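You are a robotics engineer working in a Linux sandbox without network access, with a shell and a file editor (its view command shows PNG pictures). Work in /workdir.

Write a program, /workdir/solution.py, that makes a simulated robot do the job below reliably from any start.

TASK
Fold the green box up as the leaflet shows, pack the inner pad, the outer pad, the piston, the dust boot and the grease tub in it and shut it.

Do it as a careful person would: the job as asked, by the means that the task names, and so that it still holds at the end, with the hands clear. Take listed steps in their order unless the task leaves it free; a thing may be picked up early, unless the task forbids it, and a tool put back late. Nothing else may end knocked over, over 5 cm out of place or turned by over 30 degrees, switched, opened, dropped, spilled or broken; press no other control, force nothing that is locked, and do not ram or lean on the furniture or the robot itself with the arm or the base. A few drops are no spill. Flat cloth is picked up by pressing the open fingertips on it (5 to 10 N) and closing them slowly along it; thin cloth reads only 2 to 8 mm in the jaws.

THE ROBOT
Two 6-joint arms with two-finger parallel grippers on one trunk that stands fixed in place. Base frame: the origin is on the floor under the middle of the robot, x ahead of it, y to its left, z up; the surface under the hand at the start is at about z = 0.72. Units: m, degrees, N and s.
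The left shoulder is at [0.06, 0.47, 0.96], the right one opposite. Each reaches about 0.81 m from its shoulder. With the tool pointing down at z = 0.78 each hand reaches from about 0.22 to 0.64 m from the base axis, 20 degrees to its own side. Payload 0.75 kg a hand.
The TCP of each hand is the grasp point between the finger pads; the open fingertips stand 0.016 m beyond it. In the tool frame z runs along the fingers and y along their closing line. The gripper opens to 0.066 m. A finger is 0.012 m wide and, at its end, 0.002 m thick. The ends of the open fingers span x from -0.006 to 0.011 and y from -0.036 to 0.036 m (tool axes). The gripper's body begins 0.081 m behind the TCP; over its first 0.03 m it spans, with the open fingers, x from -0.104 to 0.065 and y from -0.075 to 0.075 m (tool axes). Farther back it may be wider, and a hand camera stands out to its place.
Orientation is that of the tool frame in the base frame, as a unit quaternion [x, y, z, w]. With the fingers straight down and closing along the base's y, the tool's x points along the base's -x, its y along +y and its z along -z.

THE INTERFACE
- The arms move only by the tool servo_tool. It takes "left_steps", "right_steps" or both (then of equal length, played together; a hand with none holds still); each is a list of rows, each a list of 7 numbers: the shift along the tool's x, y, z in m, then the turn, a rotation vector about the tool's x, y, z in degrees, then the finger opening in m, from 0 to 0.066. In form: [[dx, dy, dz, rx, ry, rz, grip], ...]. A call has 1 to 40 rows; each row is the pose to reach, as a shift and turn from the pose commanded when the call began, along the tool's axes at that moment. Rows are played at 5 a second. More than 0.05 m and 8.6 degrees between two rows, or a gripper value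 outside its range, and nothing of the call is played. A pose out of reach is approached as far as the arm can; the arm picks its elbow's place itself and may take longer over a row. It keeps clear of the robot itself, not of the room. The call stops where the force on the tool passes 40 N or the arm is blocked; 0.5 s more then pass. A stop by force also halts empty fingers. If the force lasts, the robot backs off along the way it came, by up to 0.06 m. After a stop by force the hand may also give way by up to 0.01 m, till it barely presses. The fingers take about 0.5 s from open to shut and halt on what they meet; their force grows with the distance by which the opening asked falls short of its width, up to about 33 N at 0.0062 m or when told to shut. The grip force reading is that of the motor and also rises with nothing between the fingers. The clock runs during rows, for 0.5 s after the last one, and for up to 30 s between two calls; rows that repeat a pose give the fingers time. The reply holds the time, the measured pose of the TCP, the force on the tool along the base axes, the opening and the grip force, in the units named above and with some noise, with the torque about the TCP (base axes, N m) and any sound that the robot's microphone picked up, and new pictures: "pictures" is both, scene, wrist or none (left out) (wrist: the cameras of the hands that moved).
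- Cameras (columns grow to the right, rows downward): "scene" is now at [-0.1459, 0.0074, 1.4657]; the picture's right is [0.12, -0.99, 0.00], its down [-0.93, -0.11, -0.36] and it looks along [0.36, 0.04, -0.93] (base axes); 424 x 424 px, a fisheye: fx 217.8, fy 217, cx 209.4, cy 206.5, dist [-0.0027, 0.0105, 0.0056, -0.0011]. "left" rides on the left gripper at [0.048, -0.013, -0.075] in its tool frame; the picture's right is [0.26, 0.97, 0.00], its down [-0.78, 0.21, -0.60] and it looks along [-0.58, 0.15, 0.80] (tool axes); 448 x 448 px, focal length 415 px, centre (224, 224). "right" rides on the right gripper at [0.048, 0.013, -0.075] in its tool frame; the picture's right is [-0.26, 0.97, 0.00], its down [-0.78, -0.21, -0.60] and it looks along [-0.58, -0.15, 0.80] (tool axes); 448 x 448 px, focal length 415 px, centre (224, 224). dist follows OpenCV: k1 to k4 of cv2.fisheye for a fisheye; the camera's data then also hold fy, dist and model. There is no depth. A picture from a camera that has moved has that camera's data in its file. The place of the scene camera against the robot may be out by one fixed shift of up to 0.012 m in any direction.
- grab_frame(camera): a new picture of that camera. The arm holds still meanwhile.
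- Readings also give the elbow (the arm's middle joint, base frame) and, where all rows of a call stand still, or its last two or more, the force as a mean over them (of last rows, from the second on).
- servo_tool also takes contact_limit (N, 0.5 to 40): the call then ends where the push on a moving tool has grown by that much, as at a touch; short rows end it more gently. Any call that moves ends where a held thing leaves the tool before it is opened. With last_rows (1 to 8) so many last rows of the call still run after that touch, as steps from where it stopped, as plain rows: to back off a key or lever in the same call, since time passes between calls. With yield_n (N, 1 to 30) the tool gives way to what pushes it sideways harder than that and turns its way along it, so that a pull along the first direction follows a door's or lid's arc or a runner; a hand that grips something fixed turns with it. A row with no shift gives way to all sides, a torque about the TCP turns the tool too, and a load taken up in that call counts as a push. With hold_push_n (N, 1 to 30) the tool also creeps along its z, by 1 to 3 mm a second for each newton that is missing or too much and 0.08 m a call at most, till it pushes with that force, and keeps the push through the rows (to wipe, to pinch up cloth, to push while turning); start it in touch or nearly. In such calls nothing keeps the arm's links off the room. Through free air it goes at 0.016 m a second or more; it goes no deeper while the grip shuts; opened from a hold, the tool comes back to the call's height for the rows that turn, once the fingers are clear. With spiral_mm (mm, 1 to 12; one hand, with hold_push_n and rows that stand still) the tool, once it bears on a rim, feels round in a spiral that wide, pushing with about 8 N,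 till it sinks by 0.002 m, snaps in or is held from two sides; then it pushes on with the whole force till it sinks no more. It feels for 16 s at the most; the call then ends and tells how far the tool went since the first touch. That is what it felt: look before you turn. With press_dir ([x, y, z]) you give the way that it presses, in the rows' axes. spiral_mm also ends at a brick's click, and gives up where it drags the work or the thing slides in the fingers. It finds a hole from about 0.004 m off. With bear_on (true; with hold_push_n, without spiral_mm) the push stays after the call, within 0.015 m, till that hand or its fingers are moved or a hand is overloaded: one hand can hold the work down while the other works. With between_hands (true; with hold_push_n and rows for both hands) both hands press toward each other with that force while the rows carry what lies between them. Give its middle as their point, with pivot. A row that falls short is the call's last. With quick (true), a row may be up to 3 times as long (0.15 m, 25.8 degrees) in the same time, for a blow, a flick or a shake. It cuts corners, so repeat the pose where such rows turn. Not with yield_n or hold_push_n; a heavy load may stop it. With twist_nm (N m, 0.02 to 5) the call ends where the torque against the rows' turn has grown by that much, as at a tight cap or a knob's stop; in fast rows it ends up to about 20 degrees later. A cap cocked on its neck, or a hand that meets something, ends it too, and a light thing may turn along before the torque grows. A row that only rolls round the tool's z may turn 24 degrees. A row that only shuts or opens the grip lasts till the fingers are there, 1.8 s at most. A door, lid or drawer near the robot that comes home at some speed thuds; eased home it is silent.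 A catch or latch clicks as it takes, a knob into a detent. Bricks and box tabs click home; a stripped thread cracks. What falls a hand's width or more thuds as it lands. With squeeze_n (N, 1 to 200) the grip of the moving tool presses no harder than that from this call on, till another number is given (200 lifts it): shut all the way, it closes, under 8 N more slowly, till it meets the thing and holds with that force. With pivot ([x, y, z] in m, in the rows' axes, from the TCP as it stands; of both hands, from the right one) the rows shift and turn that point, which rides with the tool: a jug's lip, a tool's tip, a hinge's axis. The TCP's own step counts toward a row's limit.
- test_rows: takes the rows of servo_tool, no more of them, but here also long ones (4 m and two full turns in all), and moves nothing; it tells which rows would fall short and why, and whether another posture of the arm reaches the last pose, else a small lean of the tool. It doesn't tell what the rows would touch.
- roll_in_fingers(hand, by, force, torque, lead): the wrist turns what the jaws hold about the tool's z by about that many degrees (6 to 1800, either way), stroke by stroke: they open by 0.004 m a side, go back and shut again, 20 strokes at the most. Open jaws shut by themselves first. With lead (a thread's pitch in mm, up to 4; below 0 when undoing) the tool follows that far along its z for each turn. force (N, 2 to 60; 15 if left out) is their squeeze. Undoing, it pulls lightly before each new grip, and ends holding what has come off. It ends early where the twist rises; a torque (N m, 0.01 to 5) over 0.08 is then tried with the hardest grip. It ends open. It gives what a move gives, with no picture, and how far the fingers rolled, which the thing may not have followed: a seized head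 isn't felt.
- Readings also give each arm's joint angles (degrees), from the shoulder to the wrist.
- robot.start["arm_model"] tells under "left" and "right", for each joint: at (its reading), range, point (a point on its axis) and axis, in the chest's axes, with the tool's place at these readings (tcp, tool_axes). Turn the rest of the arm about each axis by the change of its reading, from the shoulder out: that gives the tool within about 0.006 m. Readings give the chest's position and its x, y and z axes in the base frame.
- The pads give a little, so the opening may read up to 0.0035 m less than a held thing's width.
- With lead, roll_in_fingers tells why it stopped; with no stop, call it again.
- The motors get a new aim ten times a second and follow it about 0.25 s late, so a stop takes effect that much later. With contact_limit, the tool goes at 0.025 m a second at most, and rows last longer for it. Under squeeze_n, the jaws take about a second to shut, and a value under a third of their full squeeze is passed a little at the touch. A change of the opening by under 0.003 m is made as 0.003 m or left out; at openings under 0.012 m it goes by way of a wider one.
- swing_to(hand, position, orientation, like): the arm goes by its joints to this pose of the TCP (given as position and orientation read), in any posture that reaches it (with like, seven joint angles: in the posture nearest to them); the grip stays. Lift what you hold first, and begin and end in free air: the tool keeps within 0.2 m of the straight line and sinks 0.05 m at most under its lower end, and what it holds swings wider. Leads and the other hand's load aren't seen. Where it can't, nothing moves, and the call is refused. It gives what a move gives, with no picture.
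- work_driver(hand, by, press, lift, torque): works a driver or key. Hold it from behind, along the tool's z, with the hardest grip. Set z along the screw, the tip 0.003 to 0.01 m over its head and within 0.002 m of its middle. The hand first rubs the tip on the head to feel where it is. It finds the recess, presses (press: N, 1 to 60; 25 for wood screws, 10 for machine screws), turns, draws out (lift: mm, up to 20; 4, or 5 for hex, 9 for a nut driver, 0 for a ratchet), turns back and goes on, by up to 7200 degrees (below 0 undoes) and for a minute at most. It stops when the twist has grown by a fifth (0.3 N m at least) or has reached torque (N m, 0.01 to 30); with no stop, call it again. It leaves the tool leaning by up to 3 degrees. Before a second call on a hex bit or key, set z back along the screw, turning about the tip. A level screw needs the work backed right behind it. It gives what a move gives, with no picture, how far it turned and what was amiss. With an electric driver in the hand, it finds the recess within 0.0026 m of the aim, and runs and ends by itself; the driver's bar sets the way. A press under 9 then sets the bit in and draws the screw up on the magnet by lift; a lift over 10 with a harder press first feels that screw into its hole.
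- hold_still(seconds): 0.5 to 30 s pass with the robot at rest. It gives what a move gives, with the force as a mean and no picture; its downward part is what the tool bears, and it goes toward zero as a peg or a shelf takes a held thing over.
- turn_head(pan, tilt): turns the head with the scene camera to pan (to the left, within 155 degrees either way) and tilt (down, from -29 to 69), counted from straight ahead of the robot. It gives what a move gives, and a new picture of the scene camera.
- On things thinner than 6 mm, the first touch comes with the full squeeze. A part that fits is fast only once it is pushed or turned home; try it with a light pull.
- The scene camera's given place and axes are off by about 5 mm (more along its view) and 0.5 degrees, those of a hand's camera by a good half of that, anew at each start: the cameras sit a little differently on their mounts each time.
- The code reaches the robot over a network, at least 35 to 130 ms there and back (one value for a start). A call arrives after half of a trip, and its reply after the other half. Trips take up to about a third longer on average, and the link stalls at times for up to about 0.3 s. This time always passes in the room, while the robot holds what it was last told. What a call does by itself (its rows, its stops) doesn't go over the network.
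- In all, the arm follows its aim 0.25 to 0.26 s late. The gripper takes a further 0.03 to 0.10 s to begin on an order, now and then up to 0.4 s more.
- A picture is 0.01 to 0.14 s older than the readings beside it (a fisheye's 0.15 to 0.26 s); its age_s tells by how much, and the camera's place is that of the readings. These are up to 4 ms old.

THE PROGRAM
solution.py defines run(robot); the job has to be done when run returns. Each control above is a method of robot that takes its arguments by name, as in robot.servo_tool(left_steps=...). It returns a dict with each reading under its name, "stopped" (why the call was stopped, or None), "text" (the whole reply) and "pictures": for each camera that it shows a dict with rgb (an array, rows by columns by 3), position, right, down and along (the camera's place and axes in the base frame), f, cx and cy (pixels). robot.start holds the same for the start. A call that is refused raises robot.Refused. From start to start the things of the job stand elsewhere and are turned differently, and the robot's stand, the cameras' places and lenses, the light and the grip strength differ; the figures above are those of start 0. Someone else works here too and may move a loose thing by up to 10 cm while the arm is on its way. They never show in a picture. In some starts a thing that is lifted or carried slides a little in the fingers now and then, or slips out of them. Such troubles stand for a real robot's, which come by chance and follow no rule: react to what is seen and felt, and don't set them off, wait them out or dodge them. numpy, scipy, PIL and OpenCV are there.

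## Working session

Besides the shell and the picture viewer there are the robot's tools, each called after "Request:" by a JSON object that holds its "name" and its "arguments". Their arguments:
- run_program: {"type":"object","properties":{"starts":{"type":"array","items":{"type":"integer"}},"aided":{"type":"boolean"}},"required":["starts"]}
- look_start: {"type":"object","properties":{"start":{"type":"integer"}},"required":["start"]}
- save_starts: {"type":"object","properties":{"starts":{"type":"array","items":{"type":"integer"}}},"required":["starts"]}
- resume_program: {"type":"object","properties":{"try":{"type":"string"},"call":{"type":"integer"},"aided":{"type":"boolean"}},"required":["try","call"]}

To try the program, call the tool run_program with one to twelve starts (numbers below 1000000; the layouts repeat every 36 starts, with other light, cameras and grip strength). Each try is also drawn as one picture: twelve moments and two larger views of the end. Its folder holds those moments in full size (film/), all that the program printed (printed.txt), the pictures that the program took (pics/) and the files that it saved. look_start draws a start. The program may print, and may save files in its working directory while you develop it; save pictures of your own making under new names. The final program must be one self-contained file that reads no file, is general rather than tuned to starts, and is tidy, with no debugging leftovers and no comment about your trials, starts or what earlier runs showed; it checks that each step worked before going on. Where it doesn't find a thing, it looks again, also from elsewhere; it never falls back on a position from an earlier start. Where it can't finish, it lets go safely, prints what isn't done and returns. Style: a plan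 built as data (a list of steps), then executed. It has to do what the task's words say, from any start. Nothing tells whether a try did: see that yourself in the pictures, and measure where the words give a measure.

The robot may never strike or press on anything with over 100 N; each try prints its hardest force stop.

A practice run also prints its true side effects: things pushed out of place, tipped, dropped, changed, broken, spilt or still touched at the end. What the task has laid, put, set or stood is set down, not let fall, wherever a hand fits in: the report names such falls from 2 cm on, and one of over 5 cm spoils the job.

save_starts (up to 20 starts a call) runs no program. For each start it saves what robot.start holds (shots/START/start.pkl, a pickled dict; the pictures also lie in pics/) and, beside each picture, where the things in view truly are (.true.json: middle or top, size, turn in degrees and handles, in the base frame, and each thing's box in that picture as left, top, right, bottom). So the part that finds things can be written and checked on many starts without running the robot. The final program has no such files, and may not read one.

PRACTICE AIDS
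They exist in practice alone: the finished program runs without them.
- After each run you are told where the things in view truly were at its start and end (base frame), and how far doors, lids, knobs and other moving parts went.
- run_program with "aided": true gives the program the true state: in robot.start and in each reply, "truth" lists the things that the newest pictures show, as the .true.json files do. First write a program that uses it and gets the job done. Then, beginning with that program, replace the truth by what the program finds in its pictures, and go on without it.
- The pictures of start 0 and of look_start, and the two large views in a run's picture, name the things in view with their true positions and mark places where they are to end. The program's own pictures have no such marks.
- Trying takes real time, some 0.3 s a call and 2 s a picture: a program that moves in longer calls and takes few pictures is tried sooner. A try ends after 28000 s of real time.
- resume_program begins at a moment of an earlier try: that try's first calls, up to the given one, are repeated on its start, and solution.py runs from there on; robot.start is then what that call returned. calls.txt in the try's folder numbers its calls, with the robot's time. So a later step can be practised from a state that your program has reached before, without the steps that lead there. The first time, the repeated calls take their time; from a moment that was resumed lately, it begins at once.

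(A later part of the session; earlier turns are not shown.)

```bash
cd /workdir && cat src/g_room.py src/k_shift.py
```

```text
# ---------------------------------------------------------------- keeping clear

def _hand_balls():
    """Balls that cover a hand, in its tool axes: x, y, z, radius, and the finger that each rides on."""
    balls = [(x, y, -85, 15, 0) for x in (-10, 10) for y in range(-63, 64, 21)]
    balls += [(x, y, -79, 16, 0) for x in (33, 52) for y in (-18, 0, 18)]
    balls += [(x, 0, -114, 26, 0) for x in (-82, -56, -30)]
    balls += [(0, 0, z, 42, 0) for z in (-128, -163, -200)]
    for s in (-1, 1):
        for up in (2, 8, 15, 23, 33, 45, 60):
            radius = 1.5 + .18 * up
            balls += [(x, s * (1 + .26 * up), 16 - up, radius, s) for x in (-2.5 - .36 * up + radius, 3, 8.2 + .3 * up - radius)]
    balls = np.array(balls, float)
    return balls[:, :3] / 1000, balls[:, 3] / 1000, balls[:, 4]


BALL_POINT, BALL_RADIUS, BALL_FINGER = _hand_balls()
ARM_SHARES = np.linspace(.12, 1, 8)[:, None]
RADII = np.r_[BALL_RADIUS, np.full(len(ARM_SHARES), .036)]
ON_FINGER = np.r_[BALL_FINGER != 0, np.zeros(len(ARM_SHARES), bool)]


def arm_balls(arm, q, width):
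    """The middles of the balls that cover a hand and its forearm."""
    _, points, _ = links(arm.hand, q)
    hand = apply(arm.true_pose(q), BALL_POINT + np.outer(BALL_FINGER, EY) * width / 2)
    return np.vstack([hand, points[3] + (points[2] - points[3]) * ARM_SHARES])


def block(pose, low, high):
    """A solid between two corners, in the axes of a pose."""
    low, high = np.asarray(low, float), np.asarray(high, float)
    return inv(pose @ frame(p=(low + high) / 2)), (high - low) / 2


def distances(points, solids):
    """How far each point lies outside of the nearest solid."""
    if not solids:
        return np.full(len(points), 1.)
    T, half = (np.array(column) for column in zip(*solids))
    d = np.abs(points @ T[:, :3, :3].transpose(0, 2, 1) + T[:, None, :3, 3]) - half[:, None]
    return (np.linalg.norm(np.maximum(d, 0), axis=2) + np.minimum(d.max(2), 0)).min(0)


DECK = block(np.eye(4), (-.5, -.8, TABLE + .02), (.183, .8, .836))
BENCH = block(np.eye(4), (0, -1, 0), (1.2, 1, TABLE))


class Way:
    """A point of a stroke: the tool's pose, the opening asked, the push, the length of a row on the way there,
    the opening expected, and how many rows it stays."""

    def __init__(self, pose, grip, force=(0, 0, 0), step=.025, width=None, wait=0):
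        self.pose, self.grip, self.force, self.step, self.wait = pose, grip, np.asarray(force, float), step, wait
        self.width = grip if width is None else width


def raised(pose, height):
    return frame(p=EZ * height) @ pose


class Room:
    """What stands on the bench, and the motions that keep clear of it."""

    def __init__(self, rig):
        self.rig = rig
        self.box, self.angles = None, {}
        self.things = {}
        self.load = {h: np.zeros((0, 4)) for h in HANDS}

    def panels(self, but=()):
        frames = panel_frames(self.angles)
        return [block(self.box @ frames[name], (*outline.min(0), 0), (*outline.max(0), CARD))
                for name, (_, _, _, outline) in PANELS.items() if name not in but and self.box is not None]

    def gauge(self, hand, touch=None):
        """A function that tells how clear a posture is. The fingers may meet the bench and what touch names."""
        arm, other = (self.rig.arm[h] for h in (hand, OTHER[hand]))
        others = arm_balls(other, other.q, other.width)
        fixed = [DECK] + [solid for name, solid in self.things.items() if name not in (touch or ())]
        for_body = [BENCH] + self.panels()
        for_fingers = for_body if touch is None else self.panels(touch)
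        load = self.load[hand]

        def clearance(q, width):
            balls = arm_balls(arm, q, width)
            gaps = np.minimum(distances(balls, fixed), (np.linalg.norm(balls[:, None] - others, axis=2) - RADII).min(1) - .004) - RADII
            body = distances(balls[~ON_FINGER], for_body) - RADII[~ON_FINGER]
            fingers = distances(balls[ON_FINGER], for_fingers) - RADII[ON_FINGER]
            least = min(gaps.min(), body.min(), fingers.min())
            if len(load):
                least = min(least, (distances(apply(arm.true_pose(q), load[:, :3]), fixed + for_fingers) - load[:, 3]).min())
            return least
        return clearance

    def choose(self, hand, options, touch=(), room=.012):
        """The best of some strokes, each given with a cost of its own, as (cost, stroke); the stroke is None if none will do."""
        arm, clearance = self.rig.arm[hand], self.gauge(hand, touch)
        best = (np.inf, None)
        for cost, stroke in sorted(options, key=lambda option: option[0]):
            if cost >= best[0]:
                break
            joints, free = [None], np.inf
            for way in stroke:
                joints.append(arm.joints(way.pose, joints[-1]))
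                free = min(free, slack(joints[-1]))
                if free < 3.5:
                    break
            else:
                cost += 3 * max(0, 1 - free / 14) + abs(joints[1][5] - arm.goal[5]) / 1500
                gap = min(clearance(q, way.width) for q, way in zip(joints[1:], stroke)) if cost < best[0] else 0
                cost += 5 * max(0, 1 - gap / room)
                if gap > .001 and cost < best[0]:
                    best = (cost, stroke)
                    self.note = f'cost {cost:.2f} slack {free:.0f} gap {gap * 1000:.0f} q {joints[1].round()}'  # DEV
        return best

    def best(self, hand, options, touch, what):
        stroke = self.choose(hand, options, touch)[1]
        if stroke is None:
            raise Trouble(f'the {hand} hand cannot get at the {what}')
        print(what, hand, stroke[0].pose[:3, 2].round(2), self.note)  # DEV
        return stroke

    def travel(self, hand, goal, grip=None):
        """Takes a hand through free air to a pose."""
        arm, clearance = self.rig.arm[hand], self.gauge(hand)
        grip = arm.grip if grip is None else grip
        width = max(grip, arm.width)
        start, end, park = arm.goal, arm.joints(goal), arm.joints(PARK[hand])
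        ends = [clearance(q, width) for q in (start, end)]

        def lifted(q, height):
            pose = arm.true_pose(q)
            return arm.joints(frame(p=(0, SIDE[hand] * height[1], height[0])) @ pose, q)

        def worst(route):
            legs = [a + (b - a) * s for a, b in zip(route, route[1:]) for s in np.linspace(0, 1, 3 + int(np.abs(b - a).max() / 5))]
            return min(clearance(q, width) for q in legs)

        heights = ((.04, 0), (.06, .05), (.1, .02), (.1, .1), (.16, .08), (.14, .18))
        routes = [[start, end]] + [[start, lifted(start, h), lifted(end, h), end] for h in heights]
        routes += [[start, lifted(start, h), np.r_[park[:5], (start[5] + end[5]) / 2], lifted(end, h), end] for h in heights]
        best = (-np.inf, None)
        for route in routes:
            if all(q is not None for q in route) and min(map(slack, route[1:])) > 1:
                best = max(best, (worst(route), route), key=lambda pair: pair[0])
                if best[0] > min(.02, min(ends) - .001):
                    break
        if best[0] < min(.003, min(ends) - .002):
            raise Trouble(f'the {hand} hand finds no free way')
        rows = []
        for q in best[1][1:]:
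            rows += self.rig.track(hand, self.rig.sweep(hand, q), grip, after=rows)
        if not self.rig.send({hand: rows}):
            raise Trouble(f'the {hand} hand was stopped on its way')

    def park(self, hand):
        self.travel(hand, PARK[hand])
# ---------------------------------------------------------------- holding and shifting the box with shut fingertips

def leaning(hand, point, leans=(0, 12, 22, 32), rolls=range(0, 360, 45), away=None):
    """Ways to point the tool down at a point, leaning toward its shoulder or another way, as (cost, z, y)."""
    away = unit((SHOULDER[hand] - point) * (1, 1, 0)) if away is None else away
    for lean in leans:
        R = turn(np.cross(EZ, away), lean)
        for roll in rolls:
            yield lean / 30, R @ -EZ, R @ turn(EZ, roll) @ away


def shift_blank(room, goal, press=9.):
    """Slides the blank to a pose, with a fingertip of each hand on it."""
    rig, start = room.rig, room.box
    spots = {'left': [(x, y) for y in (.17, .1, .04) for x in (0, .075, -.075)], 'right': [(x, y) for y in (-.15, -.1, -.04) for x in (0, .075, -.075)]}
    strokes, chosen = {}, {}
    for hand in HANDS:
        options = []
        for k, spot in enumerate(spots[hand]):
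            points = [apply(T, (*spot, CARD)) for T in (start, blend(start, goal, .5), goal)]
            for cost, z, y in leaning(hand, points[1]):
                stroke = [Way(tool_pose(p, z, y), 0.) for p in (points[0] + EZ * .06, *points, points[2] + EZ * .06)]
                options.append((cost + .4 * (k // 3) + abs(spot[0]) * 3, stroke))
        stroke = room.choose(hand, options, NAMES)[1]
        if stroke is None:
            raise Trouble(f'the {hand} hand cannot reach the blank')
        print(hand, apply(inv(start) @ stroke[1].pose, TIP).round(3), stroke[1].pose[:3, 2].round(2), room.note)  # DEV
        room.travel(hand, stroke[0].pose, 0.)
        strokes[hand] = stroke
    spots = {h: apply(inv(start) @ s[1].pose, TIP) for h, s in strokes.items()}
    count = int(max(np.linalg.norm(apply(goal, p) - apply(start, p)) for p in spots.values()) / .01) + 2
    tracks = {}
    for hand, spot in spots.items():
        arm, R = rig.arm[hand], strokes[hand][0].pose[:3, :3]
        drag = .6 * press * unit(apply(goal, spot) - apply(start, spot) + 1e-6)
        rows = [(0, height, 0, 0) for height in (.04, .02, .01, .005, 0)] + [(0, 0, 1, 0)] * 2
        rows += [(s, 0, 1, 1) for s in np.linspace(0, 1, count)] + [(1, 0, 1, 1), (1, 0, 1, 0), (1, 0, .4, 0), (1, .01, 0, 0), (1, .035, 0, 0), (1, .06, 0, 0)]
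        joints = [arm.goal]
        for s, height, _, _ in rows:
            joints.append(arm.joints(frame(R, apply(blend(start, goal, s), spot) + EZ * height - R @ TIP), joints[-1]))
        tracks[hand] = rig.track(hand, joints[1:], 0., [drag * along - EZ * press * down for _, _, down, along in rows])
    rig.send(tracks)
    room.box = goal


def hold(room, hand, panel, spots, away, force=17.):
    """Presses a flat panel down at one of some spots, with the tool leaning away from the other hand's work."""
    options = []
    for k, spot in enumerate(spots):
        point = apply(room.box, (*spot, CARD))
        for cost, z, y in leaning(hand, point, (22, 30, 14), away=room.box[:3, :3] @ unit(away)):
            down = tool_pose(point, z, y)
            bulk = np.dot(down[:3, 0], room.box[:3, :3] @ unit(away))
            options.append((.3 * k + abs(cost - .8) + .6 * abs(bulk), [Way(raised(down, .07), 0.), Way(raised(down, .012), 0.), Way(down, 0., step=.004),
                                                                  Way(down, 0., -EZ * force, wait=1)]))
    stroke = room.best(hand, options, (panel,), panel)
    room.travel(hand, stroke[0].pose, 0.)
    room.rig.follow(hand, stroke[1:])


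def let_go(room, hand):
    arm = room.rig.arm[hand]
    room.rig.follow(hand, [Way(arm.aim, arm.grip), Way(raised(arm.aim, .01), arm.grip, step=.006), Way(raised(arm.aim, .07), arm.grip)])


def drag(room, hand, spot, goal, force=12.):
    """Slides the box without turning it, by the fingertip that holds it at a spot."""
    arm = room.rig.arm[hand]
    way = (goal - room.box[:3, 3]) * (1, 1, 0)
    there = frame(p=way) @ arm.aim
    room.rig.follow(hand, [Way(there, 0., force * (.6 * unit(way) - EZ), .01, wait=1), Way(there, 0., -force * EZ, wait=1)])
    room.box = frame(p=way) @ room.box
```

```bash
cd /workdir && cat src/m_crease.py src/n_ears.py exp/c4.py exp/devkit.py build.sh
```

```text
# ---------------------------------------------------------------- creasing a panel while the other hand holds its neighbour flat
# A crease's axes: origin on the table under the hinge, x toward the panel that stays flat, z up.
# A flat panel is first pinched up by its edge; once it keeps a small angle, the outer finger takes it over.

LEANS = (0, -8, 8, -16, 16, -24, 24, -32, 32)
SPRING = .032


def set_of(bend):
    """The angle that a crease keeps after it was bent this far."""
    return max(0., .56 * (bend - 14.5))


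def moment(hinge_length, kept, bend):
    """The moment that holds a crease at an angle."""
    return SPRING * hinge_length * max(0., bend - max(kept, set_of(bend)))


def crease_axes(name, along):
    """A crease's axes in the flat blank, at a distance along its hinge."""
    _, point, axis, _ = PANELS[name]
    return frame(np.array([np.cross(axis, EZ), axis, EZ]).T, point * (1, 1, 0) + axis * along)


def face_point(radius, angle):
    """A point of a folded panel's outer face, in its crease's axes."""
    c, s = np.cos(np.radians(angle)), np.sin(np.radians(angle))
    return vec(-radius * c - CARD / 2 * s, 0, CARD / 2 + radius * s - CARD / 2 * c)


def jaw_pose(crease, point, tilt, width, lean, side, finger):
    """The tool's pose with its inner (1) or outer (-1) fingertip at a point. It tilts inward about the hinge, and leans along it."""
    z = turn(EY, tilt) @ turn(EX, lean) @ -EZ
    lowest = .0047 * abs(np.sin(np.radians(lean)))
    return crease @ tool_pose(point + turn(EY, tilt) @ EZ * lowest, z, side * turn(EY, tilt) @ EX, side * finger, width)


def lift_stroke(crease, length, start, goal, lean, side):
    """The inner fingertip presses the flat neighbour, the outer one squeezes the edge, and the hand tilts about the first."""
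    inner = vec(WIDE - .0045 + face_point(length, start)[0], 0, CARD)
    press, push = crease[:3, :3] @ (0, 0, -15), crease[:3, :3] @ (4, 0, -14)

    def reach(bend):
        x, _, z = face_point(length, bend) - inner
        return np.degrees(np.arctan2(z, -x)), np.hypot(x, z)

    def at(height, tilt, width):
        return jaw_pose(crease, inner + EZ * height, tilt, width, lean, side, 1)

    above, near, down = (at(height, -2, WIDE) for height in (.065, .01, 0))
    path = [(reach(bend)[0] - reach(start)[0] - 2, reach(bend)[1]) for bend in np.linspace(start, goal, 8)]
    over = [Way(at(0, tilt, width), width - .011, push, .02, width) for tilt, width in path]
    over[0].wait = 2
    free = at(0, path[-1][0], WIDE)
    return [Way(above, WIDE), Way(near, WIDE), Way(down, WIDE, step=.004), Way(down, WIDE, press, wait=1), *over,
            Way(free, WIDE, press / 2, wait=1), Way(raised(free, .015), WIDE), Way(above, WIDE)]


def arc_stroke(crease, length, hinge_length, start, goal, tilt, lean, side):
    """The outer finger takes the panel's edge along its arc, and lets it come back."""
    up = turn(EY, tilt) @ EZ
    first = min(.012, face_point(length, start)[2] - .004)

    def at(bend, gap=0., height=0.):
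        overlap = np.interp(bend, (50, 90), (first, .012))
        by_edge = face_point(length, bend) + overlap * (turn(EY, tilt) @ (.1, 0, -1))
        by_tip = face_point(length - overlap, bend)
        point = by_edge + (by_tip - by_edge) * np.interp(bend - tilt, (80, 95), (0, 1))
        return jaw_pose(crease, point + (-gap, 0, height), tilt, WIDE, lean, side, -1)

    def push(bend, kept):
        normal = turn(EY, bend) @ EZ
        size = moment(hinge_length, kept, bend) / (length - .012 * (bend > 90))
        return crease[:3, :3] @ (normal * size + EX * np.interp(bend, (50, 90), (3, 0)))

    stroke = [Way(at(start, .008, .06), WIDE), Way(at(start, .008), WIDE, step=.012)]
    stroke += [Way(at(bend), WIDE, push(bend, start), .012) for bend in np.linspace(start, goal, int((goal - start) / 8) + 2)]
    stroke[-1].wait = 2
    rest = max(set_of(goal), start)
    stroke += [Way(at(bend), WIDE, push(bend, rest), .015) for bend in np.arange(goal - 15, rest, -15)]
    return stroke + [Way(at(rest, .008), WIDE), Way(at(rest, .008, .05), WIDE)]


def lift_edge(room, hand, name, length, alongs, goal=45.):
    """Pinches a flat panel up by its edge."""
    rig, start = room.rig, room.angles.get(name, 0.)
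    options = [(abs(lean) / 8 + .2 * k, lift_stroke(room.box @ crease_axes(name, along), length, start, goal, lean, side))
               for k, along in enumerate(alongs) for lean in LEANS[:7] for side in (1, -1)]
    stroke = room.best(hand, options, (name, PANELS[name][0]), name)
    room.travel(hand, stroke[0].pose, WIDE)
    rig.follow(hand, stroke[:2])
    rig.settle(hand)
    done = rig.follow(hand, stroke[2:9], squeeze_n=10) and rig.follow(hand, stroke[9:-3], squeeze_n=6.5)
    sync(rig, room, 'lifted', hand)  # DEV
    rig.follow(hand, stroke[-3:] if done else [Way(rig.arm[hand].aim, WIDE, wait=1), Way(raised(rig.arm[hand].aim, .06), WIDE)], squeeze_n=200)
    room.angles[name] = max(start, set_of(goal))


def take_over(room, hand, name, length, hinge_length, alongs, goal):
    """Bends a panel whose edge is off the table to an angle."""
    start = room.angles[name]
    options = [(abs(lean) / 20 + .2 * k + abs(tilt + 3) / 12, arc_stroke(room.box @ crease_axes(name, along), length, hinge_length, start, goal, tilt, lean, side))
               for k, along in enumerate(alongs) for tilt in (-3, 0) for lean in LEANS for side in (1, -1)]
    stroke = room.best(hand, options, (name, PANELS[name][0]), name)
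    room.travel(hand, stroke[0].pose, WIDE)
    k = [w.wait for w in stroke].index(2) + 1  # DEV
    for a, b in ((0, 7), (7, 12), (12, k), (k, 99)): room.rig.follow(hand, stroke[a:b]); sync(room.rig, room, 'arc', hand)  # DEV
    room.angles[name] = max(start, set_of(goal))
# ---------------------------------------------------------------- folding an ear in
# An ear's axes: origin at the foot of its hinge, x along the side wall, y into the box, z up the hinge.
# One finger sweeps round the hinge behind the ear, and then pinches it to the wall against the other.

EAR_TOP = .0457


def ear_axes(room, name):
    side = PANELS[name][0]
    across, along = np.sign(PANELS[side][1][0]), -np.sign(PANELS[name][1][1])
    T = room.box @ panel_frames(room.angles)[side]
    return apply(T, (PANELS[side][1][0], PANELS[name][1][1], CARD / 2)), T[:3, :3] @ np.array([along * EY, EZ, across * EX]).T


def finger_end(depth):
    """The corners of the last stretch of the finger at +y, from its tip."""
    return np.array([(x, y, -up) for up in (0, depth) for x in (-.0049 - .364 * up, .0046 + .25 * up) for y in (.1 * up, .002 + .425 * up)])


def ear_stroke(foot, axes, z, side, start, goal, radius=.035, depth=.016):
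    """The stroke that takes an ear from start to goal and back until it stands free."""
    wall, inward, up = axes.T
    R = tool_pose(np.zeros(3), z, side * inward * (1, 1, 0))[:3, :3]
    pusher, other = (finger_end(depth) * (1, s, 1) @ R.T for s in (side, -side))
    closing = side * R[:, 1]

    def at(angle, gap=0., height=0.):
        c, s = np.cos(np.radians(angle)), np.sin(np.radians(angle))
        along, behind = -c * wall + s * inward, -s * wall - c * inward
        tip = foot + up * (EAR_TOP - depth) + along * (radius - (pusher @ along).mean()) + behind * (CARD / 2 + gap - (pusher @ behind).min())
        width = (np.dot(tip - foot, inward) + (other @ inward).max() + CARD / 2) / np.dot(closing, inward)
        width = np.clip(width + np.interp(angle, (95, 125), (.008, 0)), 0, WIDE)
        return frame(R, tip + EZ * height - R @ (TIP + EY * side * width / 2)), width

    first = min(start, 0) if start < 40 else start
    ways = [at(first, .008, .05), at(first, .008)] + [at(a) for a in np.arange(first, goal, 11.)] + [at(goal)]
    stroke = [Way(pose, width, step=.01 if k else .025) for k, (pose, width) in enumerate(ways)]
    stroke[-1].grip, stroke[-1].wait = 0., 3
    return stroke + [Way(*at(a, gap, height), step=.015) for a, gap, height in ((160, 0, 0), (140, 0, 0), (120, 0, 0), (100, .002, 0), (90, .004, .005), (90, .004, .05))]


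def fold_ear(room, hand, name, goal=172):
    rig = room.rig
    foot, axes = ear_axes(room, name)
    outward, wall = unit(-axes[:, 1] * (1, 1, 0)), axes[:, 0]
    options = []
    for tilt in (8, 0, -8):
        for lean in LEANS:
            z = -unit(EZ + outward * np.tan(np.radians(tilt)) + wall * np.tan(np.radians(lean)))
            options += [(abs(lean) / 20 + (8 - tilt) / 16, ear_stroke(foot, axes, z, side, room.angles.get(name, 0.), goal)) for side in (1, -1)]
    stroke = room.best(hand, options, (name, PANELS[name][0]), name)
    room.travel(hand, stroke[0].pose, stroke[0].grip)
    rig.follow(hand, stroke[:11], squeeze_n=12); sync(rig, room, name, hand)  # DEV
    rig.follow(hand, stroke[11:-6]); sync(rig, room, name, hand)  # DEV
    rig.follow(hand, stroke[-6:])
    room.angles[name] = set_of(goal)
def crease(rig, room, h, name, L, H, goal, alongs):
    for k in range(3):
        if room.angles.get(name, 0) >= 11: break
        lift_edge(room, h, name, L, alongs); cheat(rig, room, h); sync(rig, room, 'SET')
    take_over(room, h, name, L, H, alongs, goal); cheat(rig, room, h); sync(rig, room, 'SET')
def run(robot):
    rig, room = lab(robot)
    try:
        hold(room, 'right', 'floor', [(0, -.05)], -EY); drag(room, 'right', None, vec(.403, .13, 0), 17); cheat(rig, room, 'left'); sync(rig, room, 'dragged')
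        crease(rig, room, 'left', 'sideL', .0477, .1466, 150, (.05, .03))
        crease(rig, room, 'left', 'sideR', .0477, .1466, 150, (-.05, -.03))
        for name in ('bearL', 'bearR'):
            fold_ear(room, 'left', name); cheat(rig, room, 'left'); sync(rig, room, 'SET')
        let_go(room, 'right'); room.park('right'); hold(room, 'left', 'floor', [(0, .045)], EY); drag(room, 'left', None, vec(.392, .065, 0), 17); cheat(rig, room); sync(rig, room, 'dragged')
        for name in ('fearL', 'fearR'):
            fold_ear(room, 'right', name); cheat(rig, room, 'right'); sync(rig, room, 'SET')
    except Trouble as e: print('TROUBLE', e)
    finally:
        save(rig)
import pickle, base64, zlib
class Counted:
    def __init__(s, robot, n=0): s.r, s.n, s.start, s.Refused = robot, n, robot.start, robot.Refused
    def __getattr__(s, k):
        f = getattr(s.r, k)
        def g(*a, **kw):
            s.n += 1
            return f(*a, **kw)
        return g
def ckpt(rig, state, name):
    pickle.dump(dict(n=rig.robot.n, arms={h: vars(a) for h, a in rig.arm.items()}, scene_error=rig.scene_error, state=state), open(f'ck_{name}.pkl', 'wb'))
    print('CKPT', name, 'call', rig.robot.n)
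def restore(robot):
    d = pickle.loads(zlib.decompress(base64.b64decode(RESUME)))
    rig = Rig(Counted(robot, d['n']))
    for h, a in rig.arm.items(): vars(a).update(d['arms'][h])
    rig.scene_error = d['scene_error']; rig.state = d['state']
    return rig, d['state']
SHORT = {'left side': 'sideL', 'right side': 'sideR', 'front wall': 'front', 'wall top': 'top', 'inner wall': 'inner', 'back wall': 'back', 'lid': 'lid', 'lid flap': 'flap',
         'left front ear': 'fearL', 'right front ear': 'fearR', 'left back ear': 'bearL', 'right back ear': 'bearR', 'left lid wing': 'wingL', 'right lid wing': 'wingR'}
def truth_of(truth):
    A, B = {}, None
    for t in truth or []:
        if 'now' in t and t['name'][10:] in SHORT: A[SHORT[t['name'][10:]]] = t['now']
        if t['name'] == 'green box': B = t
    return A, B
def say(rig, tag, hand=None, box=None):
    A, B = truth_of(rig.reply.get('truth'))
    s = f'{rig.robot.n} {tag:10s}'
    if hand:
        a = rig.arm[hand]; tip = apply(inv(box) @ a.pose, TIP) * 1000; aim = apply(inv(box) @ a.aim, TIP) * 1000
        s += ' tip %.0f %.0f %.1f miss %.1f %.1f %.1f' % (*tip, *(tip - aim)) + ' F %.0f %.0f %.0f' % tuple(box[:3, :3].T @ a.force) + ' w %.1f g %.0f' % (a.width * 1000, rig.reply[hand + '_grasp_force'])
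    s += ' | ' + ' '.join(f'{k} {v:.0f}' for k, v in A.items() if abs(v) > .7)
    if B: s += ' | %.0f %.0f %.0f y%.0f t%.0f' % (*np.array(B['centre']) * 1000, B['yaw'], B['tilt'])
    for k in rig.reply:
        if 'sound' in k or 'hear' in k: s += f' {k}={rig.reply[k]}'
    print(s)
def save(rig): pickle.dump(rig.log, open('log.pkl', 'wb'))
def aim_camera(rig, h, eye, target, roll):
    best = None
    for a in range(0, 360, 6):
        z = unit(np.asarray(target) - eye); y = turn(z, a) @ unit(np.cross(z, (.3, .5, .81)))
        T = frame(np.array([np.cross(y, z), y, z]).T, eye) @ inv(CAMERA[h]); q = rig.arm[h].joints(T)
        if slack(q) < 3 or q[4] < 12: continue
        c = abs(q[5] - roll) + .5 * abs(q[3])
        if best is None or c < best[0]: best = (c, q)
def go(rig, h, q, grip=None):
    if q.shape == (4, 4): q = rig.arm[h].joints(q)
    return rig.send({h: rig.track(h, rig.sweep(h, q), grip)})
def startup(robot):
    rig = Rig(Counted(robot))
    for h in HANDS: rig.swing(h, PARK[h])
    rig.take(rig.robot.turn_head(pan=10, tilt=58)); scene = View(rig.reply['pictures']['scene'])
    B, m = find_blank(scene, TABLE); B = Fit([scene], B, box_spread=(.02, 5), camera_spread=(1e-4, .01)).pose
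    views = []
    for h, spec in (('left', (((-.06, .16, .27), (0, .1), -70), ((0, .1, .3), (0, 0), 0), ((-.05, .12, .28), (0, .05), 80))),
                    ('right', (((-.02, -.2, .26), (0, -.03), -60), ((-.14, -.2, .22), (0, -.03), 0), ((-.1, -.16, .27), (0, 0), 70)))):
        for eye, tgt, roll in spec:
            q = aim_camera(rig, h, apply(B, eye), apply(B, (*tgt, 0)), roll)
            if q is None: print('no view', h, eye); continue
            go(rig, h, q); rig.send({h: rig.track(h, [q])}); views.append(rig.look(h))
        go(rig, h, PARK[h])
    box, n = calibrate(rig, views, scene, B)
    return rig, box
def refit(rig, B, h='left', angles={}, loose={}):
    v = rig.look(h); f = Fit([v], B, angles, loose, box_spread=(.006, 3.), camera_spread=(.0005, .1), reaches=(20, 12, 8, 5, 3, 3))
    return f.pose
def lab(robot, B=None):
    rig, st = restore(robot); room = Room(rig)
    if isinstance(st, dict): room.box, room.angles = st['box'], dict(st['angles'])
    else: room.box = st
    room.things['leaflet'] = block(np.eye(4), (.64, -.15, .72), (.85, .3, .985))
    return rig, room
def sync(rig, room, tag='', hand=None):
    A, B = truth_of(rig.reply.get('truth')); room.angles.update(A)
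    rig.state = dict(box=room.box, angles=dict(room.angles)); rig.log[[i for i, e in enumerate(rig.log) if 'reply' in e][-1]]['state'] = pickle.dumps(rig.state)
    say(rig, tag, hand, room.box)
def relook(rig, room, h):
    v = rig.look(h); f = Fit([v], room.box, room.angles, {k: 1.5 for k, a in room.angles.items() if a > 3}, box_spread=(.006, 3.), camera_spread=(.0005, .1), reaches=(20, 12, 8, 5, 3, 3))
    D = inv(room.box) @ f.pose; print('   relook', (D[:2, 3] * 1000).round(1), round(yaw_of(D), 1), f.count, round(f.share, 2))
    room.box = frame(turn(EZ, yaw_of(f.pose)), (*f.pose[:2, 3], TABLE))
def truth_pose(truth, angles):
    A, B = truth_of(truth); F = panel_frames({**angles, **A}); a, b = [], []
    for t in truth or []:
        n = 'floor' if t['name'] == 'green box' else SHORT.get(t['name'][10:]) if 'now' in t else None
        if n and n[:4] != 'wing':
            o = PANELS[n][3]; a.append(apply(F[n], (*(o.min(0) + o.max(0)) / 2, CARD / 2))[:2]); b.append(t['centre'][:2])
    if len(a) < 3: return None
    a, b = np.array(a), np.array(b); u, v = a - a.mean(0), b - b.mean(0)
    R = turn(EZ, np.degrees(np.arctan2((u[:, 0] * v[:, 1] - u[:, 1] * v[:, 0]).sum(), (u * v).sum())))
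    return frame(R, (*(b.mean(0) - R[:2, :2] @ a.mean(0)), TABLE))
GAUGE = frame(turn(EZ, -4.24), (.41655, .02093, 0)) @ inv(frame(turn(EZ, -3.88), (.4187, .0202, 0)))
def cheat(rig, room, cam='scene'):
    if cam: rig.look(cam); truth = rig.log[-1]['truth']
    else: truth = rig.reply.get('truth')
    room.angles.update(truth_of(truth)[0]); T = truth_pose(truth, room.angles)
    if T is not None: room.box = GAUGE @ T
#!/bin/bash
# build.sh exp/X.py [RUN CKPTNAME|CALL]
cd /workdir; cat src/[a-y]_*.py exp/devkit.py > solution.py
if [ -n "$2" ]; then python3 - $2 $3 >> solution.py <<'P'
import sys,glob,zlib,base64,pickle
f=glob.glob(f'/workdir/runs/{int(sys.argv[1]):03d}_*')[0]
if sys.argv[2].isdigit() or sys.argv[2]=='last':
    L=[e for e in pickle.load(open(f+'/log.pkl','rb')) if 'reply' in e and (sys.argv[2]=='last' or e['n']<=int(sys.argv[2]))]; e=L[-1]
    b=pickle.dumps(dict(n=e['n'],arms=e['arms'],scene_error=e['scene_error'],state=pickle.loads(e['state'])))
else: b=open(f'{f}/ck_{sys.argv[2]}.pkl','rb').read()
print('RESUME =',repr(base64.b64encode(zlib.compress(b)).decode())); print('try',f.split('/')[-1],'call',pickle.loads(b)['n'],file=sys.stderr)
P
else echo 'RESUME = None' >> solution.py; fi
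cat $1 >> solution.py; python3 -m py_compile solution.py
```

```bash
cd /workdir && cat src/d_see.py src/e_fit.py dev.py
```

```text
# ---------------------------------------------------------------- pictures

class View:
    """One picture with its camera."""

    def __init__(self, picture, pose=None, own_fingers=None):
        self.rgb = np.asarray(picture['rgb'], np.float32)
        self.pose = frame(np.array([picture[k] for k in ('right', 'down', 'along')]).T, picture['position']) if pose is None else pose
        self.focal = vec(picture['f'], picture.get('fy', picture['f']))
        self.centre = vec(picture['cx'], picture['cy']) - .5
        self.dist = np.asarray(picture['dist'], float) if picture.get('model') == 'fisheye' else None
        r, g, b = cv2.split(cv2.GaussianBlur(self.rgb, (0, 0), .7))
        self.light = (r + g + b) / 3
        self.green = np.clip(np.minimum(g - (r + b) / 2, g - r + .3 * self.light), 0, None)
        self.share = self.green / (self.light + 8)
        self.hidden = np.zeros(self.light.shape, np.float32) if own_fingers is None else own_fingers

    def pixels(self, P):
        """Where points, given in camera axes, lie in the picture."""
        if self.dist is None:
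            return P[..., :2] / np.maximum(P[..., 2:], 1e-3) * self.focal + self.centre
        r = np.maximum(np.linalg.norm(P[..., :2], axis=-1, keepdims=True), 1e-9)
        t = np.arctan2(r, P[..., 2:])
        return P[..., :2] / r * t * np.polyval([*self.dist[::-1], 1], t * t) * self.focal + self.centre

    def rays(self, uv):
        """The directions, in camera axes, of these pixels."""
        m = (uv - self.centre) / self.focal
        if self.dist is None:
            d = np.concatenate([m, np.ones_like(m[..., :1])], -1)
            return d / np.linalg.norm(d, axis=-1, keepdims=True)
        r = np.maximum(np.linalg.norm(m, axis=-1, keepdims=True), 1e-9)
        t = r
        for _ in range(4):
            t = r / np.polyval([*self.dist[::-1], 1], t * t)
        return np.concatenate([m / r * np.sin(t), np.cos(t)], -1)

    def project(self, P):
        return self.pixels(apply(inv(self.pose), P))

    def onto(self, uv, height):
        """Where the pixels' rays meet a level plane."""
        d = self.rays(np.asarray(uv, float)) @ self.pose[:3, :3].T
        return self.pose[:3, 3] + d * (height - self.pose[2, 3]) / np.minimum(d[..., 2:], -1e-3)

    def inside(self, uv, margin=3):
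        return ((uv > margin) & (uv < np.array(self.light.shape[::-1]) - 1 - margin)).all(-1)


def sample(image, uv):
    uv = np.asarray(uv, np.float32)
    shape = uv.shape[:-1]
    if uv.size == 0:
        return np.zeros(shape + image.shape[2:], np.float32)
    grid = uv if uv.ndim == 3 else uv.reshape(-1, 1, 2)
    return cv2.remap(image, grid[..., 0], grid[..., 1], cv2.INTER_LINEAR, borderMode=cv2.BORDER_REPLICATE).reshape(shape + image.shape[2:])


def _rim(outline, hole=False, step=.004):
    """Points along an outline, with the outward direction at each."""
    points, normals = [], []
    for a, b in zip(outline, np.roll(outline, -1, 0)):
        n = int(round(np.linalg.norm(b - a) / step))
        d = unit(b - a) * (-1 if hole else 1)
        points += [a + (b - a) * (k + .5) / n for k in range(n)]
        normals += [(d[1], -d[0])] * n
    return np.array(points), np.array(normals)


def _stencil(name):
    """A panel as a mask of two cells a millimetre, and the corner where it begins."""
    outline = PANELS[name][3]
    corner = outline.min(0) - .002
    mask = np.zeros(np.ceil((outline.max(0) + .002 - corner) * 2000).astype(int)[::-1], np.uint8)
    for shape, value in [(outline, 1)] + [(slot, 0) for slot in SLOTS if name == 'floor']:
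        cv2.fillPoly(mask, [np.round((shape - corner) * 32000).astype(np.int32)], value, shift=4)
    return mask, corner


NAMES = list(PANELS)
STENCILS = [_stencil(name) for name in NAMES]
_rims = [(k, *_rim(PANELS[name][3])) for k, name in enumerate(NAMES)] + [(0, *_rim(slot, True)) for slot in SLOTS]
RIM_PANEL = np.concatenate([np.full(len(p), k) for k, p, n in _rims])
RIM_POINT = np.vstack([p for k, p, n in _rims])
RIM_NORMAL = np.vstack([n for k, p, n in _rims])


def _carries(fold, name):
    return name is not None and (name == fold or _carries(fold, PANELS[name][0]))


CARRIES = {fold: np.array([_carries(fold, name) for name in NAMES]) for fold in FOLDS}


def cast(to_camera, rays):
    """For each ray the first panel that it meets (-1 for none) and how far off; to_camera holds each panel's frame."""
    hit, depth = np.full(len(rays), -1), np.full(len(rays), np.inf)
    for k, (mask, corner) in enumerate(STENCILS):
        T = inv(to_camera[k])
        o, d = T[:3, 3], rays @ T[:3, :3].T
        t = ((CARD if o[2] > CARD / 2 else 0.) - o[2]) / np.where(np.abs(d[:, 2]) < 1e-6, 1e-6, d[:, 2])
        cell = np.clip(np.round((o[:2] + d[:, :2] * t[:, None] - corner) * 2000), 0, np.array(mask.shape[::-1]) - 1).astype(int)
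        near = (mask[cell[:, 1], cell[:, 0]] > 0) & (t > .01) & (t < depth)
        hit[near], depth[near] = k, t[near]
    return hit, depth


def visible_rim(view, box_to_camera, frames):
    """The rim points that the camera should see: their panels, places in camera axes, pixels,
    outward directions in the picture, and the panel seen just outside of each (-1 for none)."""
    to_camera = np.array([box_to_camera @ frames[name] for name in NAMES])
    eye = np.array([inv(T)[2, 3] for T in to_camera]) - CARD / 2
    local = np.column_stack([RIM_POINT, np.where(eye > 0, CARD, 0.)[RIM_PANEL]])
    R = to_camera[RIM_PANEL, :3, :3]
    P = np.einsum('nij,nj->ni', R, local) + to_camera[RIM_PANEL, :3, 3]
    out = np.einsum('nij,nj->ni', R[:, :, :2], RIM_NORMAL)
    along = np.einsum('nij,nj->ni', R[:, :, :2], RIM_NORMAL[:, ::-1] * (-1, 1))
    uv = view.pixels(P)
    keep = (P[:, 2] > .03) & view.inside(uv) & (np.abs(eye)[RIM_PANEL] > .12 * np.linalg.norm(P, axis=1))
    panel, P, uv, out, along = RIM_PANEL[keep], P[keep], uv[keep], out[keep], along[keep]
    normal = (view.pixels(P + 1e-4 * along) - uv)[:, ::-1] * (1, -1)
    normal /= np.maximum(np.linalg.norm(normal, axis=1, keepdims=True), 1e-9)
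    normal *= np.sign((normal * (view.pixels(P + 1e-4 * out) - uv)).sum(1))[:, None]
    hit, _ = cast(to_camera, view.rays(np.vstack([uv - 2 * normal, uv + 2 * normal])))
    own, beyond = np.split(hit, 2)
    keep = own == panel
    return panel[keep], P[keep], uv[keep], normal[keep], beyond[keep]


def green_edges(view, uv, normal, reach):
    """How far along each normal the green ends, and whether such an edge was found."""
    steps = np.arange(-reach - 2, reach + 2.01, .5)
    line = uv[:, None] + normal[:, None] * steps[:, None]
    green, share, hidden = sample(view.green, line), sample(view.share, line), sample(view.hidden, line)
    inner, outer = green[:, :-8], green[:, 8:]
    at = steps[4:-4]
    fall = (green[:, 3:-5] - green[:, 5:-3]) / (inner + 4)
    good = (share[:, :-8] > .16) & (outer < .55 * inner) & (hidden[:, 8:] < .5) & (hidden[:, :-8] < .5) & view.inside(line[:, 4:-4])
    score = np.where(good, fall * np.exp(-.7 * (at / reach) ** 2), 0)
    k = np.clip(score.argmax(1), 1, len(at) - 2)
    rows = np.arange(len(uv))
    slope = green[:, 3:-5] - green[:, 5:-3]
    a, b, c = slope[rows, k - 1], slope[rows, k], slope[rows, k + 1]
    fine = np.clip(.5 * (a - c) / np.minimum(a - 2 * b + c, -1e-6), -1, 1)
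    return at[k] + .5 * fine, score[rows, k] > .06


# ---------------------------------------------------------------- the fingers in their own camera

CAMERA = {'left': frame(Rotation.from_rotvec([-31.17, -23.97, 72.38], degrees=True).as_matrix(), (.048, -.013, -.0745)),
          'right': frame(Rotation.from_rotvec([-25.65, -33.36, 100.75], degrees=True).as_matrix(), (.048, .013, -.0745))}
TIP = vec(.003, 0, .016)
WIDE = .066


def nudge(x):
    """The small motion with shift x[:3] and rotation vector x[3:]."""
    return frame(cv2.Rodrigues(np.asarray(x[3:6], float))[0], x[:3])


def finger_corners(side, width):
    return np.array([(x, side * (width / 2 + y), z) for z, xs, ys in ((.016, (-.002, .0076), (0, .003)), (-.045, (-.025, .029), (.005, .029)))
                     for x in xs for y in ys])


def finger_mask(view, mount, width, margin=4):
    mask = np.zeros(view.light.shape, np.uint8)
    for side in (-1, 1):
        uv = view.pixels(apply(inv(mount), finger_corners(side, width)))
        cv2.fillConvexPoly(mask, cv2.convexHull(np.round(uv).astype(np.int32)), 1)
    return cv2.dilate(mask, np.ones((2 * margin + 1,) * 2)).astype(np.float32)


def find_mount(hand, views):
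    """Where the camera sits on the hand, from the outline of the open fingers in its pictures."""
    rows = []
    for s in (-1, 1):
        a, b, c = vec(-1.9, s * 33, 16), vec(7.6, s * 33, 16), vec(7.6, s * 36.4, 16)
        for start, way, spread in ((a, vec(-.364, s * .102, -1), np.linspace(1.5, 30, 20)), (a, b - a, np.linspace(.2, .8, 8)),
                                   (c, vec(.204, s * .425, -1), np.linspace(1.5, 14, 12))):
            rows += [(start + way * t, way, vec(2.5, s * 37, -5)) for t in spread]
    points, ways, middles = (np.array(column) / 1000 for column in zip(*rows))
    light = np.percentile([v.light for v in views], 75, axis=0).astype(np.float32)
    spread, x = vec(.0025, .0025, .0025, .003, .003, .003), np.zeros(6)

    def seen(P, x):
        return views[0].pixels(apply(inv(CAMERA[hand] @ nudge(x)), P))

    for reach in (35, 25, 12, 6, 3, 3):
        uv = seen(points, x)
        normal = (seen(points + .01 * ways, x) - uv)[:, ::-1] * (1, -1)
        normal *= (np.sign((normal * (uv - seen(middles, x))).sum(1)) / np.linalg.norm(normal, axis=1))[:, None]
        steps = np.arange(-reach - 2, reach + 2.1, .25)
        profile = sample(light, uv[:, None] + normal[:, None] * steps[:, None])
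        dark, bright = profile[:, :-16], profile[:, 16:]
        score = (profile[:, 10:-6] - profile[:, 6:-10]) / (dark + 15) * (dark < 55) * (bright > 1.5 * dark + 8)
        slope = (profile[:, 10:-6] - profile[:, 6:-10]) * (score > .5 * score.max(1, keepdims=True))
        offset, found = steps[8:-8][slope.argmax(1)], score.max(1) > .15
        J = np.array([((seen(points, x + 1e-5 * e) - uv) * normal).sum(1) / 1e-5 for e in np.eye(6)]).T
        x = x + robust_step(J[found], offset[found], max(.5, reach / 5), np.diag(spread ** -2), -x)[0]
    return CAMERA[hand] @ nudge(x)


def robust_step(J, error, scale, prior, pull):
    """A least squares step that discounts outliers; the prior pulls toward the step pull. Also gives the weighted normal matrix."""
    step = np.zeros(J.shape[1])
    for k in (3, 2, 1, 1, 1):
        weight = 1 / (1 + ((error - J @ step) / (k * scale)) ** 2) / (3 * scale ** 2)
        H = J.T @ (J * weight[:, None])
        step = np.linalg.solve(H + prior, J.T @ (weight * error) + prior @ pull)
    return step, H


# ---------------------------------------------------------------- fitting the box to pictures

class Fit:
    """The box's pose and fold angles, and a small correction of each camera, fitted to the edges in pictures."""

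    def __init__(self, views, pose, angles=(), loose=(), box_spread=(.004, 2.), camera_spread=(.0012, .25), reaches=(12, 8, 5, 3, 3)):
        self.views, self.pose, self.angles, self.loose = views, pose.copy(), dict(angles), dict(loose)
        self.cameras = [v.pose.copy() for v in views]
        shift, yaw = box_spread
        spread = [shift, shift, .0004, .002, .002, np.radians(yaw)] + [np.radians(s) for s in self.loose.values()]
        spread += ([camera_spread[0]] * 3 + [np.radians(camera_spread[1])] * 3) * len(views)
        prior, total = np.diag(np.array(spread) ** -2.), np.zeros(len(spread))
        first = 6 + len(self.loose)
        for reach in reaches:
            J, error = self.measure(reach, len(spread))
            step, self.information = robust_step(J, error, max(.5, reach / 4), prior, -total)
            total += step
            self.pose = self.pose @ nudge(step[:6])
            for name, change in zip(self.loose, step[6:first]):
                self.angles[name] = self.angles.get(name, 0.) + np.degrees(change)
            self.cameras = [C @ nudge(step[first + 6 * k:]) for k, C in enumerate(self.cameras)]
        self.close = np.abs(error - J @ step) < 1.2
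        self.count, self.share = int(self.close.sum()), self.close.sum() / max(self.expected, 1)
        self.doubt = dict(zip(self.loose, np.degrees(np.sqrt(np.diag(np.linalg.inv(self.information + prior))[6:first]))))

    def measure(self, reach, size):
        frames = panel_frames(self.angles)
        rows, errors, self.expected = [], [], 0
        for k, (view, camera) in enumerate(zip(self.views, self.cameras)):
            T = inv(camera) @ self.pose
            panel, P, uv, normal, beyond = visible_rim(view, T, frames)
            use = (beyond < 0) & (sample(view.hidden, uv) < .5)
            self.expected += use.sum()
            offset, found = green_edges(view, uv[use], normal[use], reach if view.dist is None else max(2, reach / 3))
            panel, P, uv, normal = (a[use][found] for a in (panel, P, uv, normal))
            G = np.stack([((view.pixels(P + 1e-5 * e) - uv) * normal).sum(1) / 1e-5 for e in np.eye(3)], 1)
            Pb, Gb = apply(inv(T), P), G @ T[:3, :3]
            J = np.zeros((len(P), size))
            J[:, :6] = np.hstack([Gb, np.cross(Pb, Gb)])
            for j, name in enumerate(self.loose):
                parent, point, axis, _ = PANELS[name]
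                J[:, 6 + j] = np.cross(Pb - apply(frames[parent], point), Gb) @ (frames[parent][:3, :3] @ axis) * CARRIES[name][panel]
            column = 6 + len(self.loose) + 6 * k
            J[:, column:column + 6] = -np.hstack([G, np.cross(P, G)])
            rows.append(J)
            errors.append(offset[found])
        return np.vstack(rows), np.concatenate(errors)


def find_blank(view, table, guess=None, reach=None):
    """The flat blank's pose as one picture has it, by a search over places and turns, and how well it matches."""
    cell = .004
    middle = vec(.4, .15) if guess is None else guess[:2, 3]
    half = int(((reach or .35) + .33) / cell)
    x, y = np.meshgrid(*[middle[k] + cell * np.arange(-half, half + 1) for k in (0, 1)])
    P = apply(inv(view.pose), np.stack([x, y, np.full(x.shape, table + CARD)], -1))
    uv = view.pixels(P)
    known = view.inside(uv) & (P[..., 2] > .02) & (sample(view.hidden, uv) < .5)
    red, blue = sample(view.rgb[..., 0], uv), sample(view.rgb[..., 2], uv)
    green = sample(view.share, uv) > .18
    evidence = (known * (green - 1. * (~green & (red > 1.25 * blue + 5)))).astype(np.float32)
    size = int(.33 / cell)
    yaw0 = 0. if guess is None else yaw_of(guess)
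    best = (-np.inf, None)
    for yaw in yaw0 + (np.arange(-180, 180, 3.) if guess is None else np.arange(-9, 9.1, 1.5)):
        shape = np.zeros((2 * size + 1,) * 2, np.uint8)
        for _, _, _, outline in PANELS.values():
            cv2.fillPoly(shape, [np.round((outline @ turn(EZ, yaw)[:2, :2].T / cell + size) * 16).astype(np.int32)], 1, shift=4)
        match = cv2.matchTemplate(evidence, shape.astype(np.float32), cv2.TM_CCORR) / shape.sum()
        row, column = np.unravel_index(match.argmax(), match.shape)
        if match[row, column] > best[0]:
            best = (match[row, column], frame(turn(EZ, yaw), (x[0, column + size], y[row + size, 0], table)))
    return best[1], best[0]


def yaw_of(T):
    return np.degrees(np.arctan2(T[1, 0], T[0, 0]))


import glob,os,sys,pickle,json
_here=os.path.dirname(os.path.abspath(__file__))
for _f in sorted(glob.glob(_here+'/src/[a-y]_*.py')): exec(compile(open(_f).read(),_f,'exec'))
np.set_printoptions(precision=3,suppress=True,linewidth=170)
def load(run): return pickle.load(open(glob.glob(f"{_here}/runs/{int(run):03d}_*")[0]+"/log.pkl","rb"))
def sheet(ims,cols,path='v/a.png',scale=1.):
    ims=[cv2.resize(i,None,fx=scale,fy=scale,interpolation=cv2.INTER_CUBIC if scale>1 else cv2.INTER_AREA) for i in ims]
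    H=max(i.shape[0] for i in ims); W=max(i.shape[1] for i in ims); rows=-(-len(ims)//cols)
    g=np.zeros((H*rows,W*cols,3),np.uint8)
    for k,i in enumerate(ims): g[k//cols*H:k//cols*H+i.shape[0],k%cols*W:k%cols*W+i.shape[1]]=i
    cv2.imwrite(path,g[...,::-1])
def gam(i,g=.6): return (255*(i/255.)**g).astype(np.uint8)
def draw(view,C,B,angles={},scale=1):
    im=cv2.resize(gam(np.clip(view.rgb,0,255),.75),None,fx=scale,fy=scale,interpolation=cv2.INTER_CUBIC)
    panel,P,uv,n,beyond=visible_rim(view,inv(C)@B,panel_frames(angles))
    for (u,v),b in zip((uv+.5)*scale-.5,beyond): cv2.circle(im,(int(round(u)),int(round(v))),1 if scale>1.9 else 0,(255,0,255) if b<0 else (255,255,0),-1)
    return im
def view_of(e):
    v=View(e['pic'],e['pose']); v.hidden=np.unpackbits(e['hidden'])[:v.light.size].reshape(v.light.shape).astype(np.float32); v.hand=e['snap']; v.q=e['q']; return v
def arm_of(e,h):
    a=Arm(h); vars(a).update(e['arms'][h]); return a
def box_of(e):
    s=pickle.loads(e['state']); return s['box'] if isinstance(s,dict) else s
def tips(run,h,lo=0,hi=999):
    for e in load(run):
        if 'reply' in e and lo<=e['n']<=hi and e['state'] and box_of(e) is not None:
            a=arm_of(e,h); B=box_of(e); T=inv(B)@a.pose
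            print(e['n'],*[(apply(T,TIP+EY*s*a.width/2)*1000).round(1) for s in (-1,1)],'z',T[:3,2].round(2),'F',(B[:3,:3].T@a.force).round(),'g',e['reply'][h+'_grasp_force'],'w',round(a.width*1000,1),'ask',round(a.grip*1000,1))
class Dummy:
    """A robot that does as told, for dry runs."""
    Refused=Exception
    def __init__(s): s.start=load(21)[0]['reply']
def dry(run,n):
    e=[e for e in load(run) if 'reply' in e and e['n']<=n][-1]
    rig=Rig.__new__(Rig); rig.arm={h:arm_of(e,h) for h in HANDS}; rig.log=[]; rig.reply=e['reply']; rig.rows=0
    def send(tracks,**o):
        rig.rows+=max(map(len,tracks.values()))+3
        for h,t in tracks.items():
            a=rig.arm[h]; a.command,a.grip=t[-1]; a.q=a.goal; a.width=a.grip
        return True
    rig.send=send; room=Room(rig); st=pickle.loads(e['state']); room.box,room.angles=st['box'],dict(st['angles'])
    room.things['leaflet'] = block(np.eye(4), (.64, -.15, .72), (.85, .3, .985))
    return rig,room
def sync(*a): pass
def dryrun(path,run,n):
    import time
    g=dict(globals()); rig,room=dry(run,n); t=time.time()
    g.update(lab=lambda r:(rig,room),cheat=lambda *a:None,save=lambda r:None); exec(open(path).read(),g); g['run'](None)
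    print('dry: %.0f s of motion, %.1f s cpu'%(rig.rows/5,time.time()-t)); return rig,room
def scan(path,run,n,poses):
    import io,contextlib,re
    for x,y,yaw in poses:
        g=dict(globals()); rig,room=dry(run,n); room.box=frame(turn(EZ,yaw),(x,y,TABLE))
        for h,a in rig.arm.items(): a.q=a.goal=a.joints(PARK[h]); a.command=PARK[h]
        g.update(lab=lambda r:(rig,room),cheat=lambda *a:None,save=lambda r:None); exec(open(path).read(),g); o=io.StringIO()
        with contextlib.redirect_stdout(o): g['run'](None)
        t=o.getvalue(); c=[float(v) for v in re.findall(r'cost (\S+)',t)]
        print(x,y,yaw,'sum %.1f'%sum(c),' '.join('%.1f'%v for v in c),*re.findall('TROUBLE.*',t))
```

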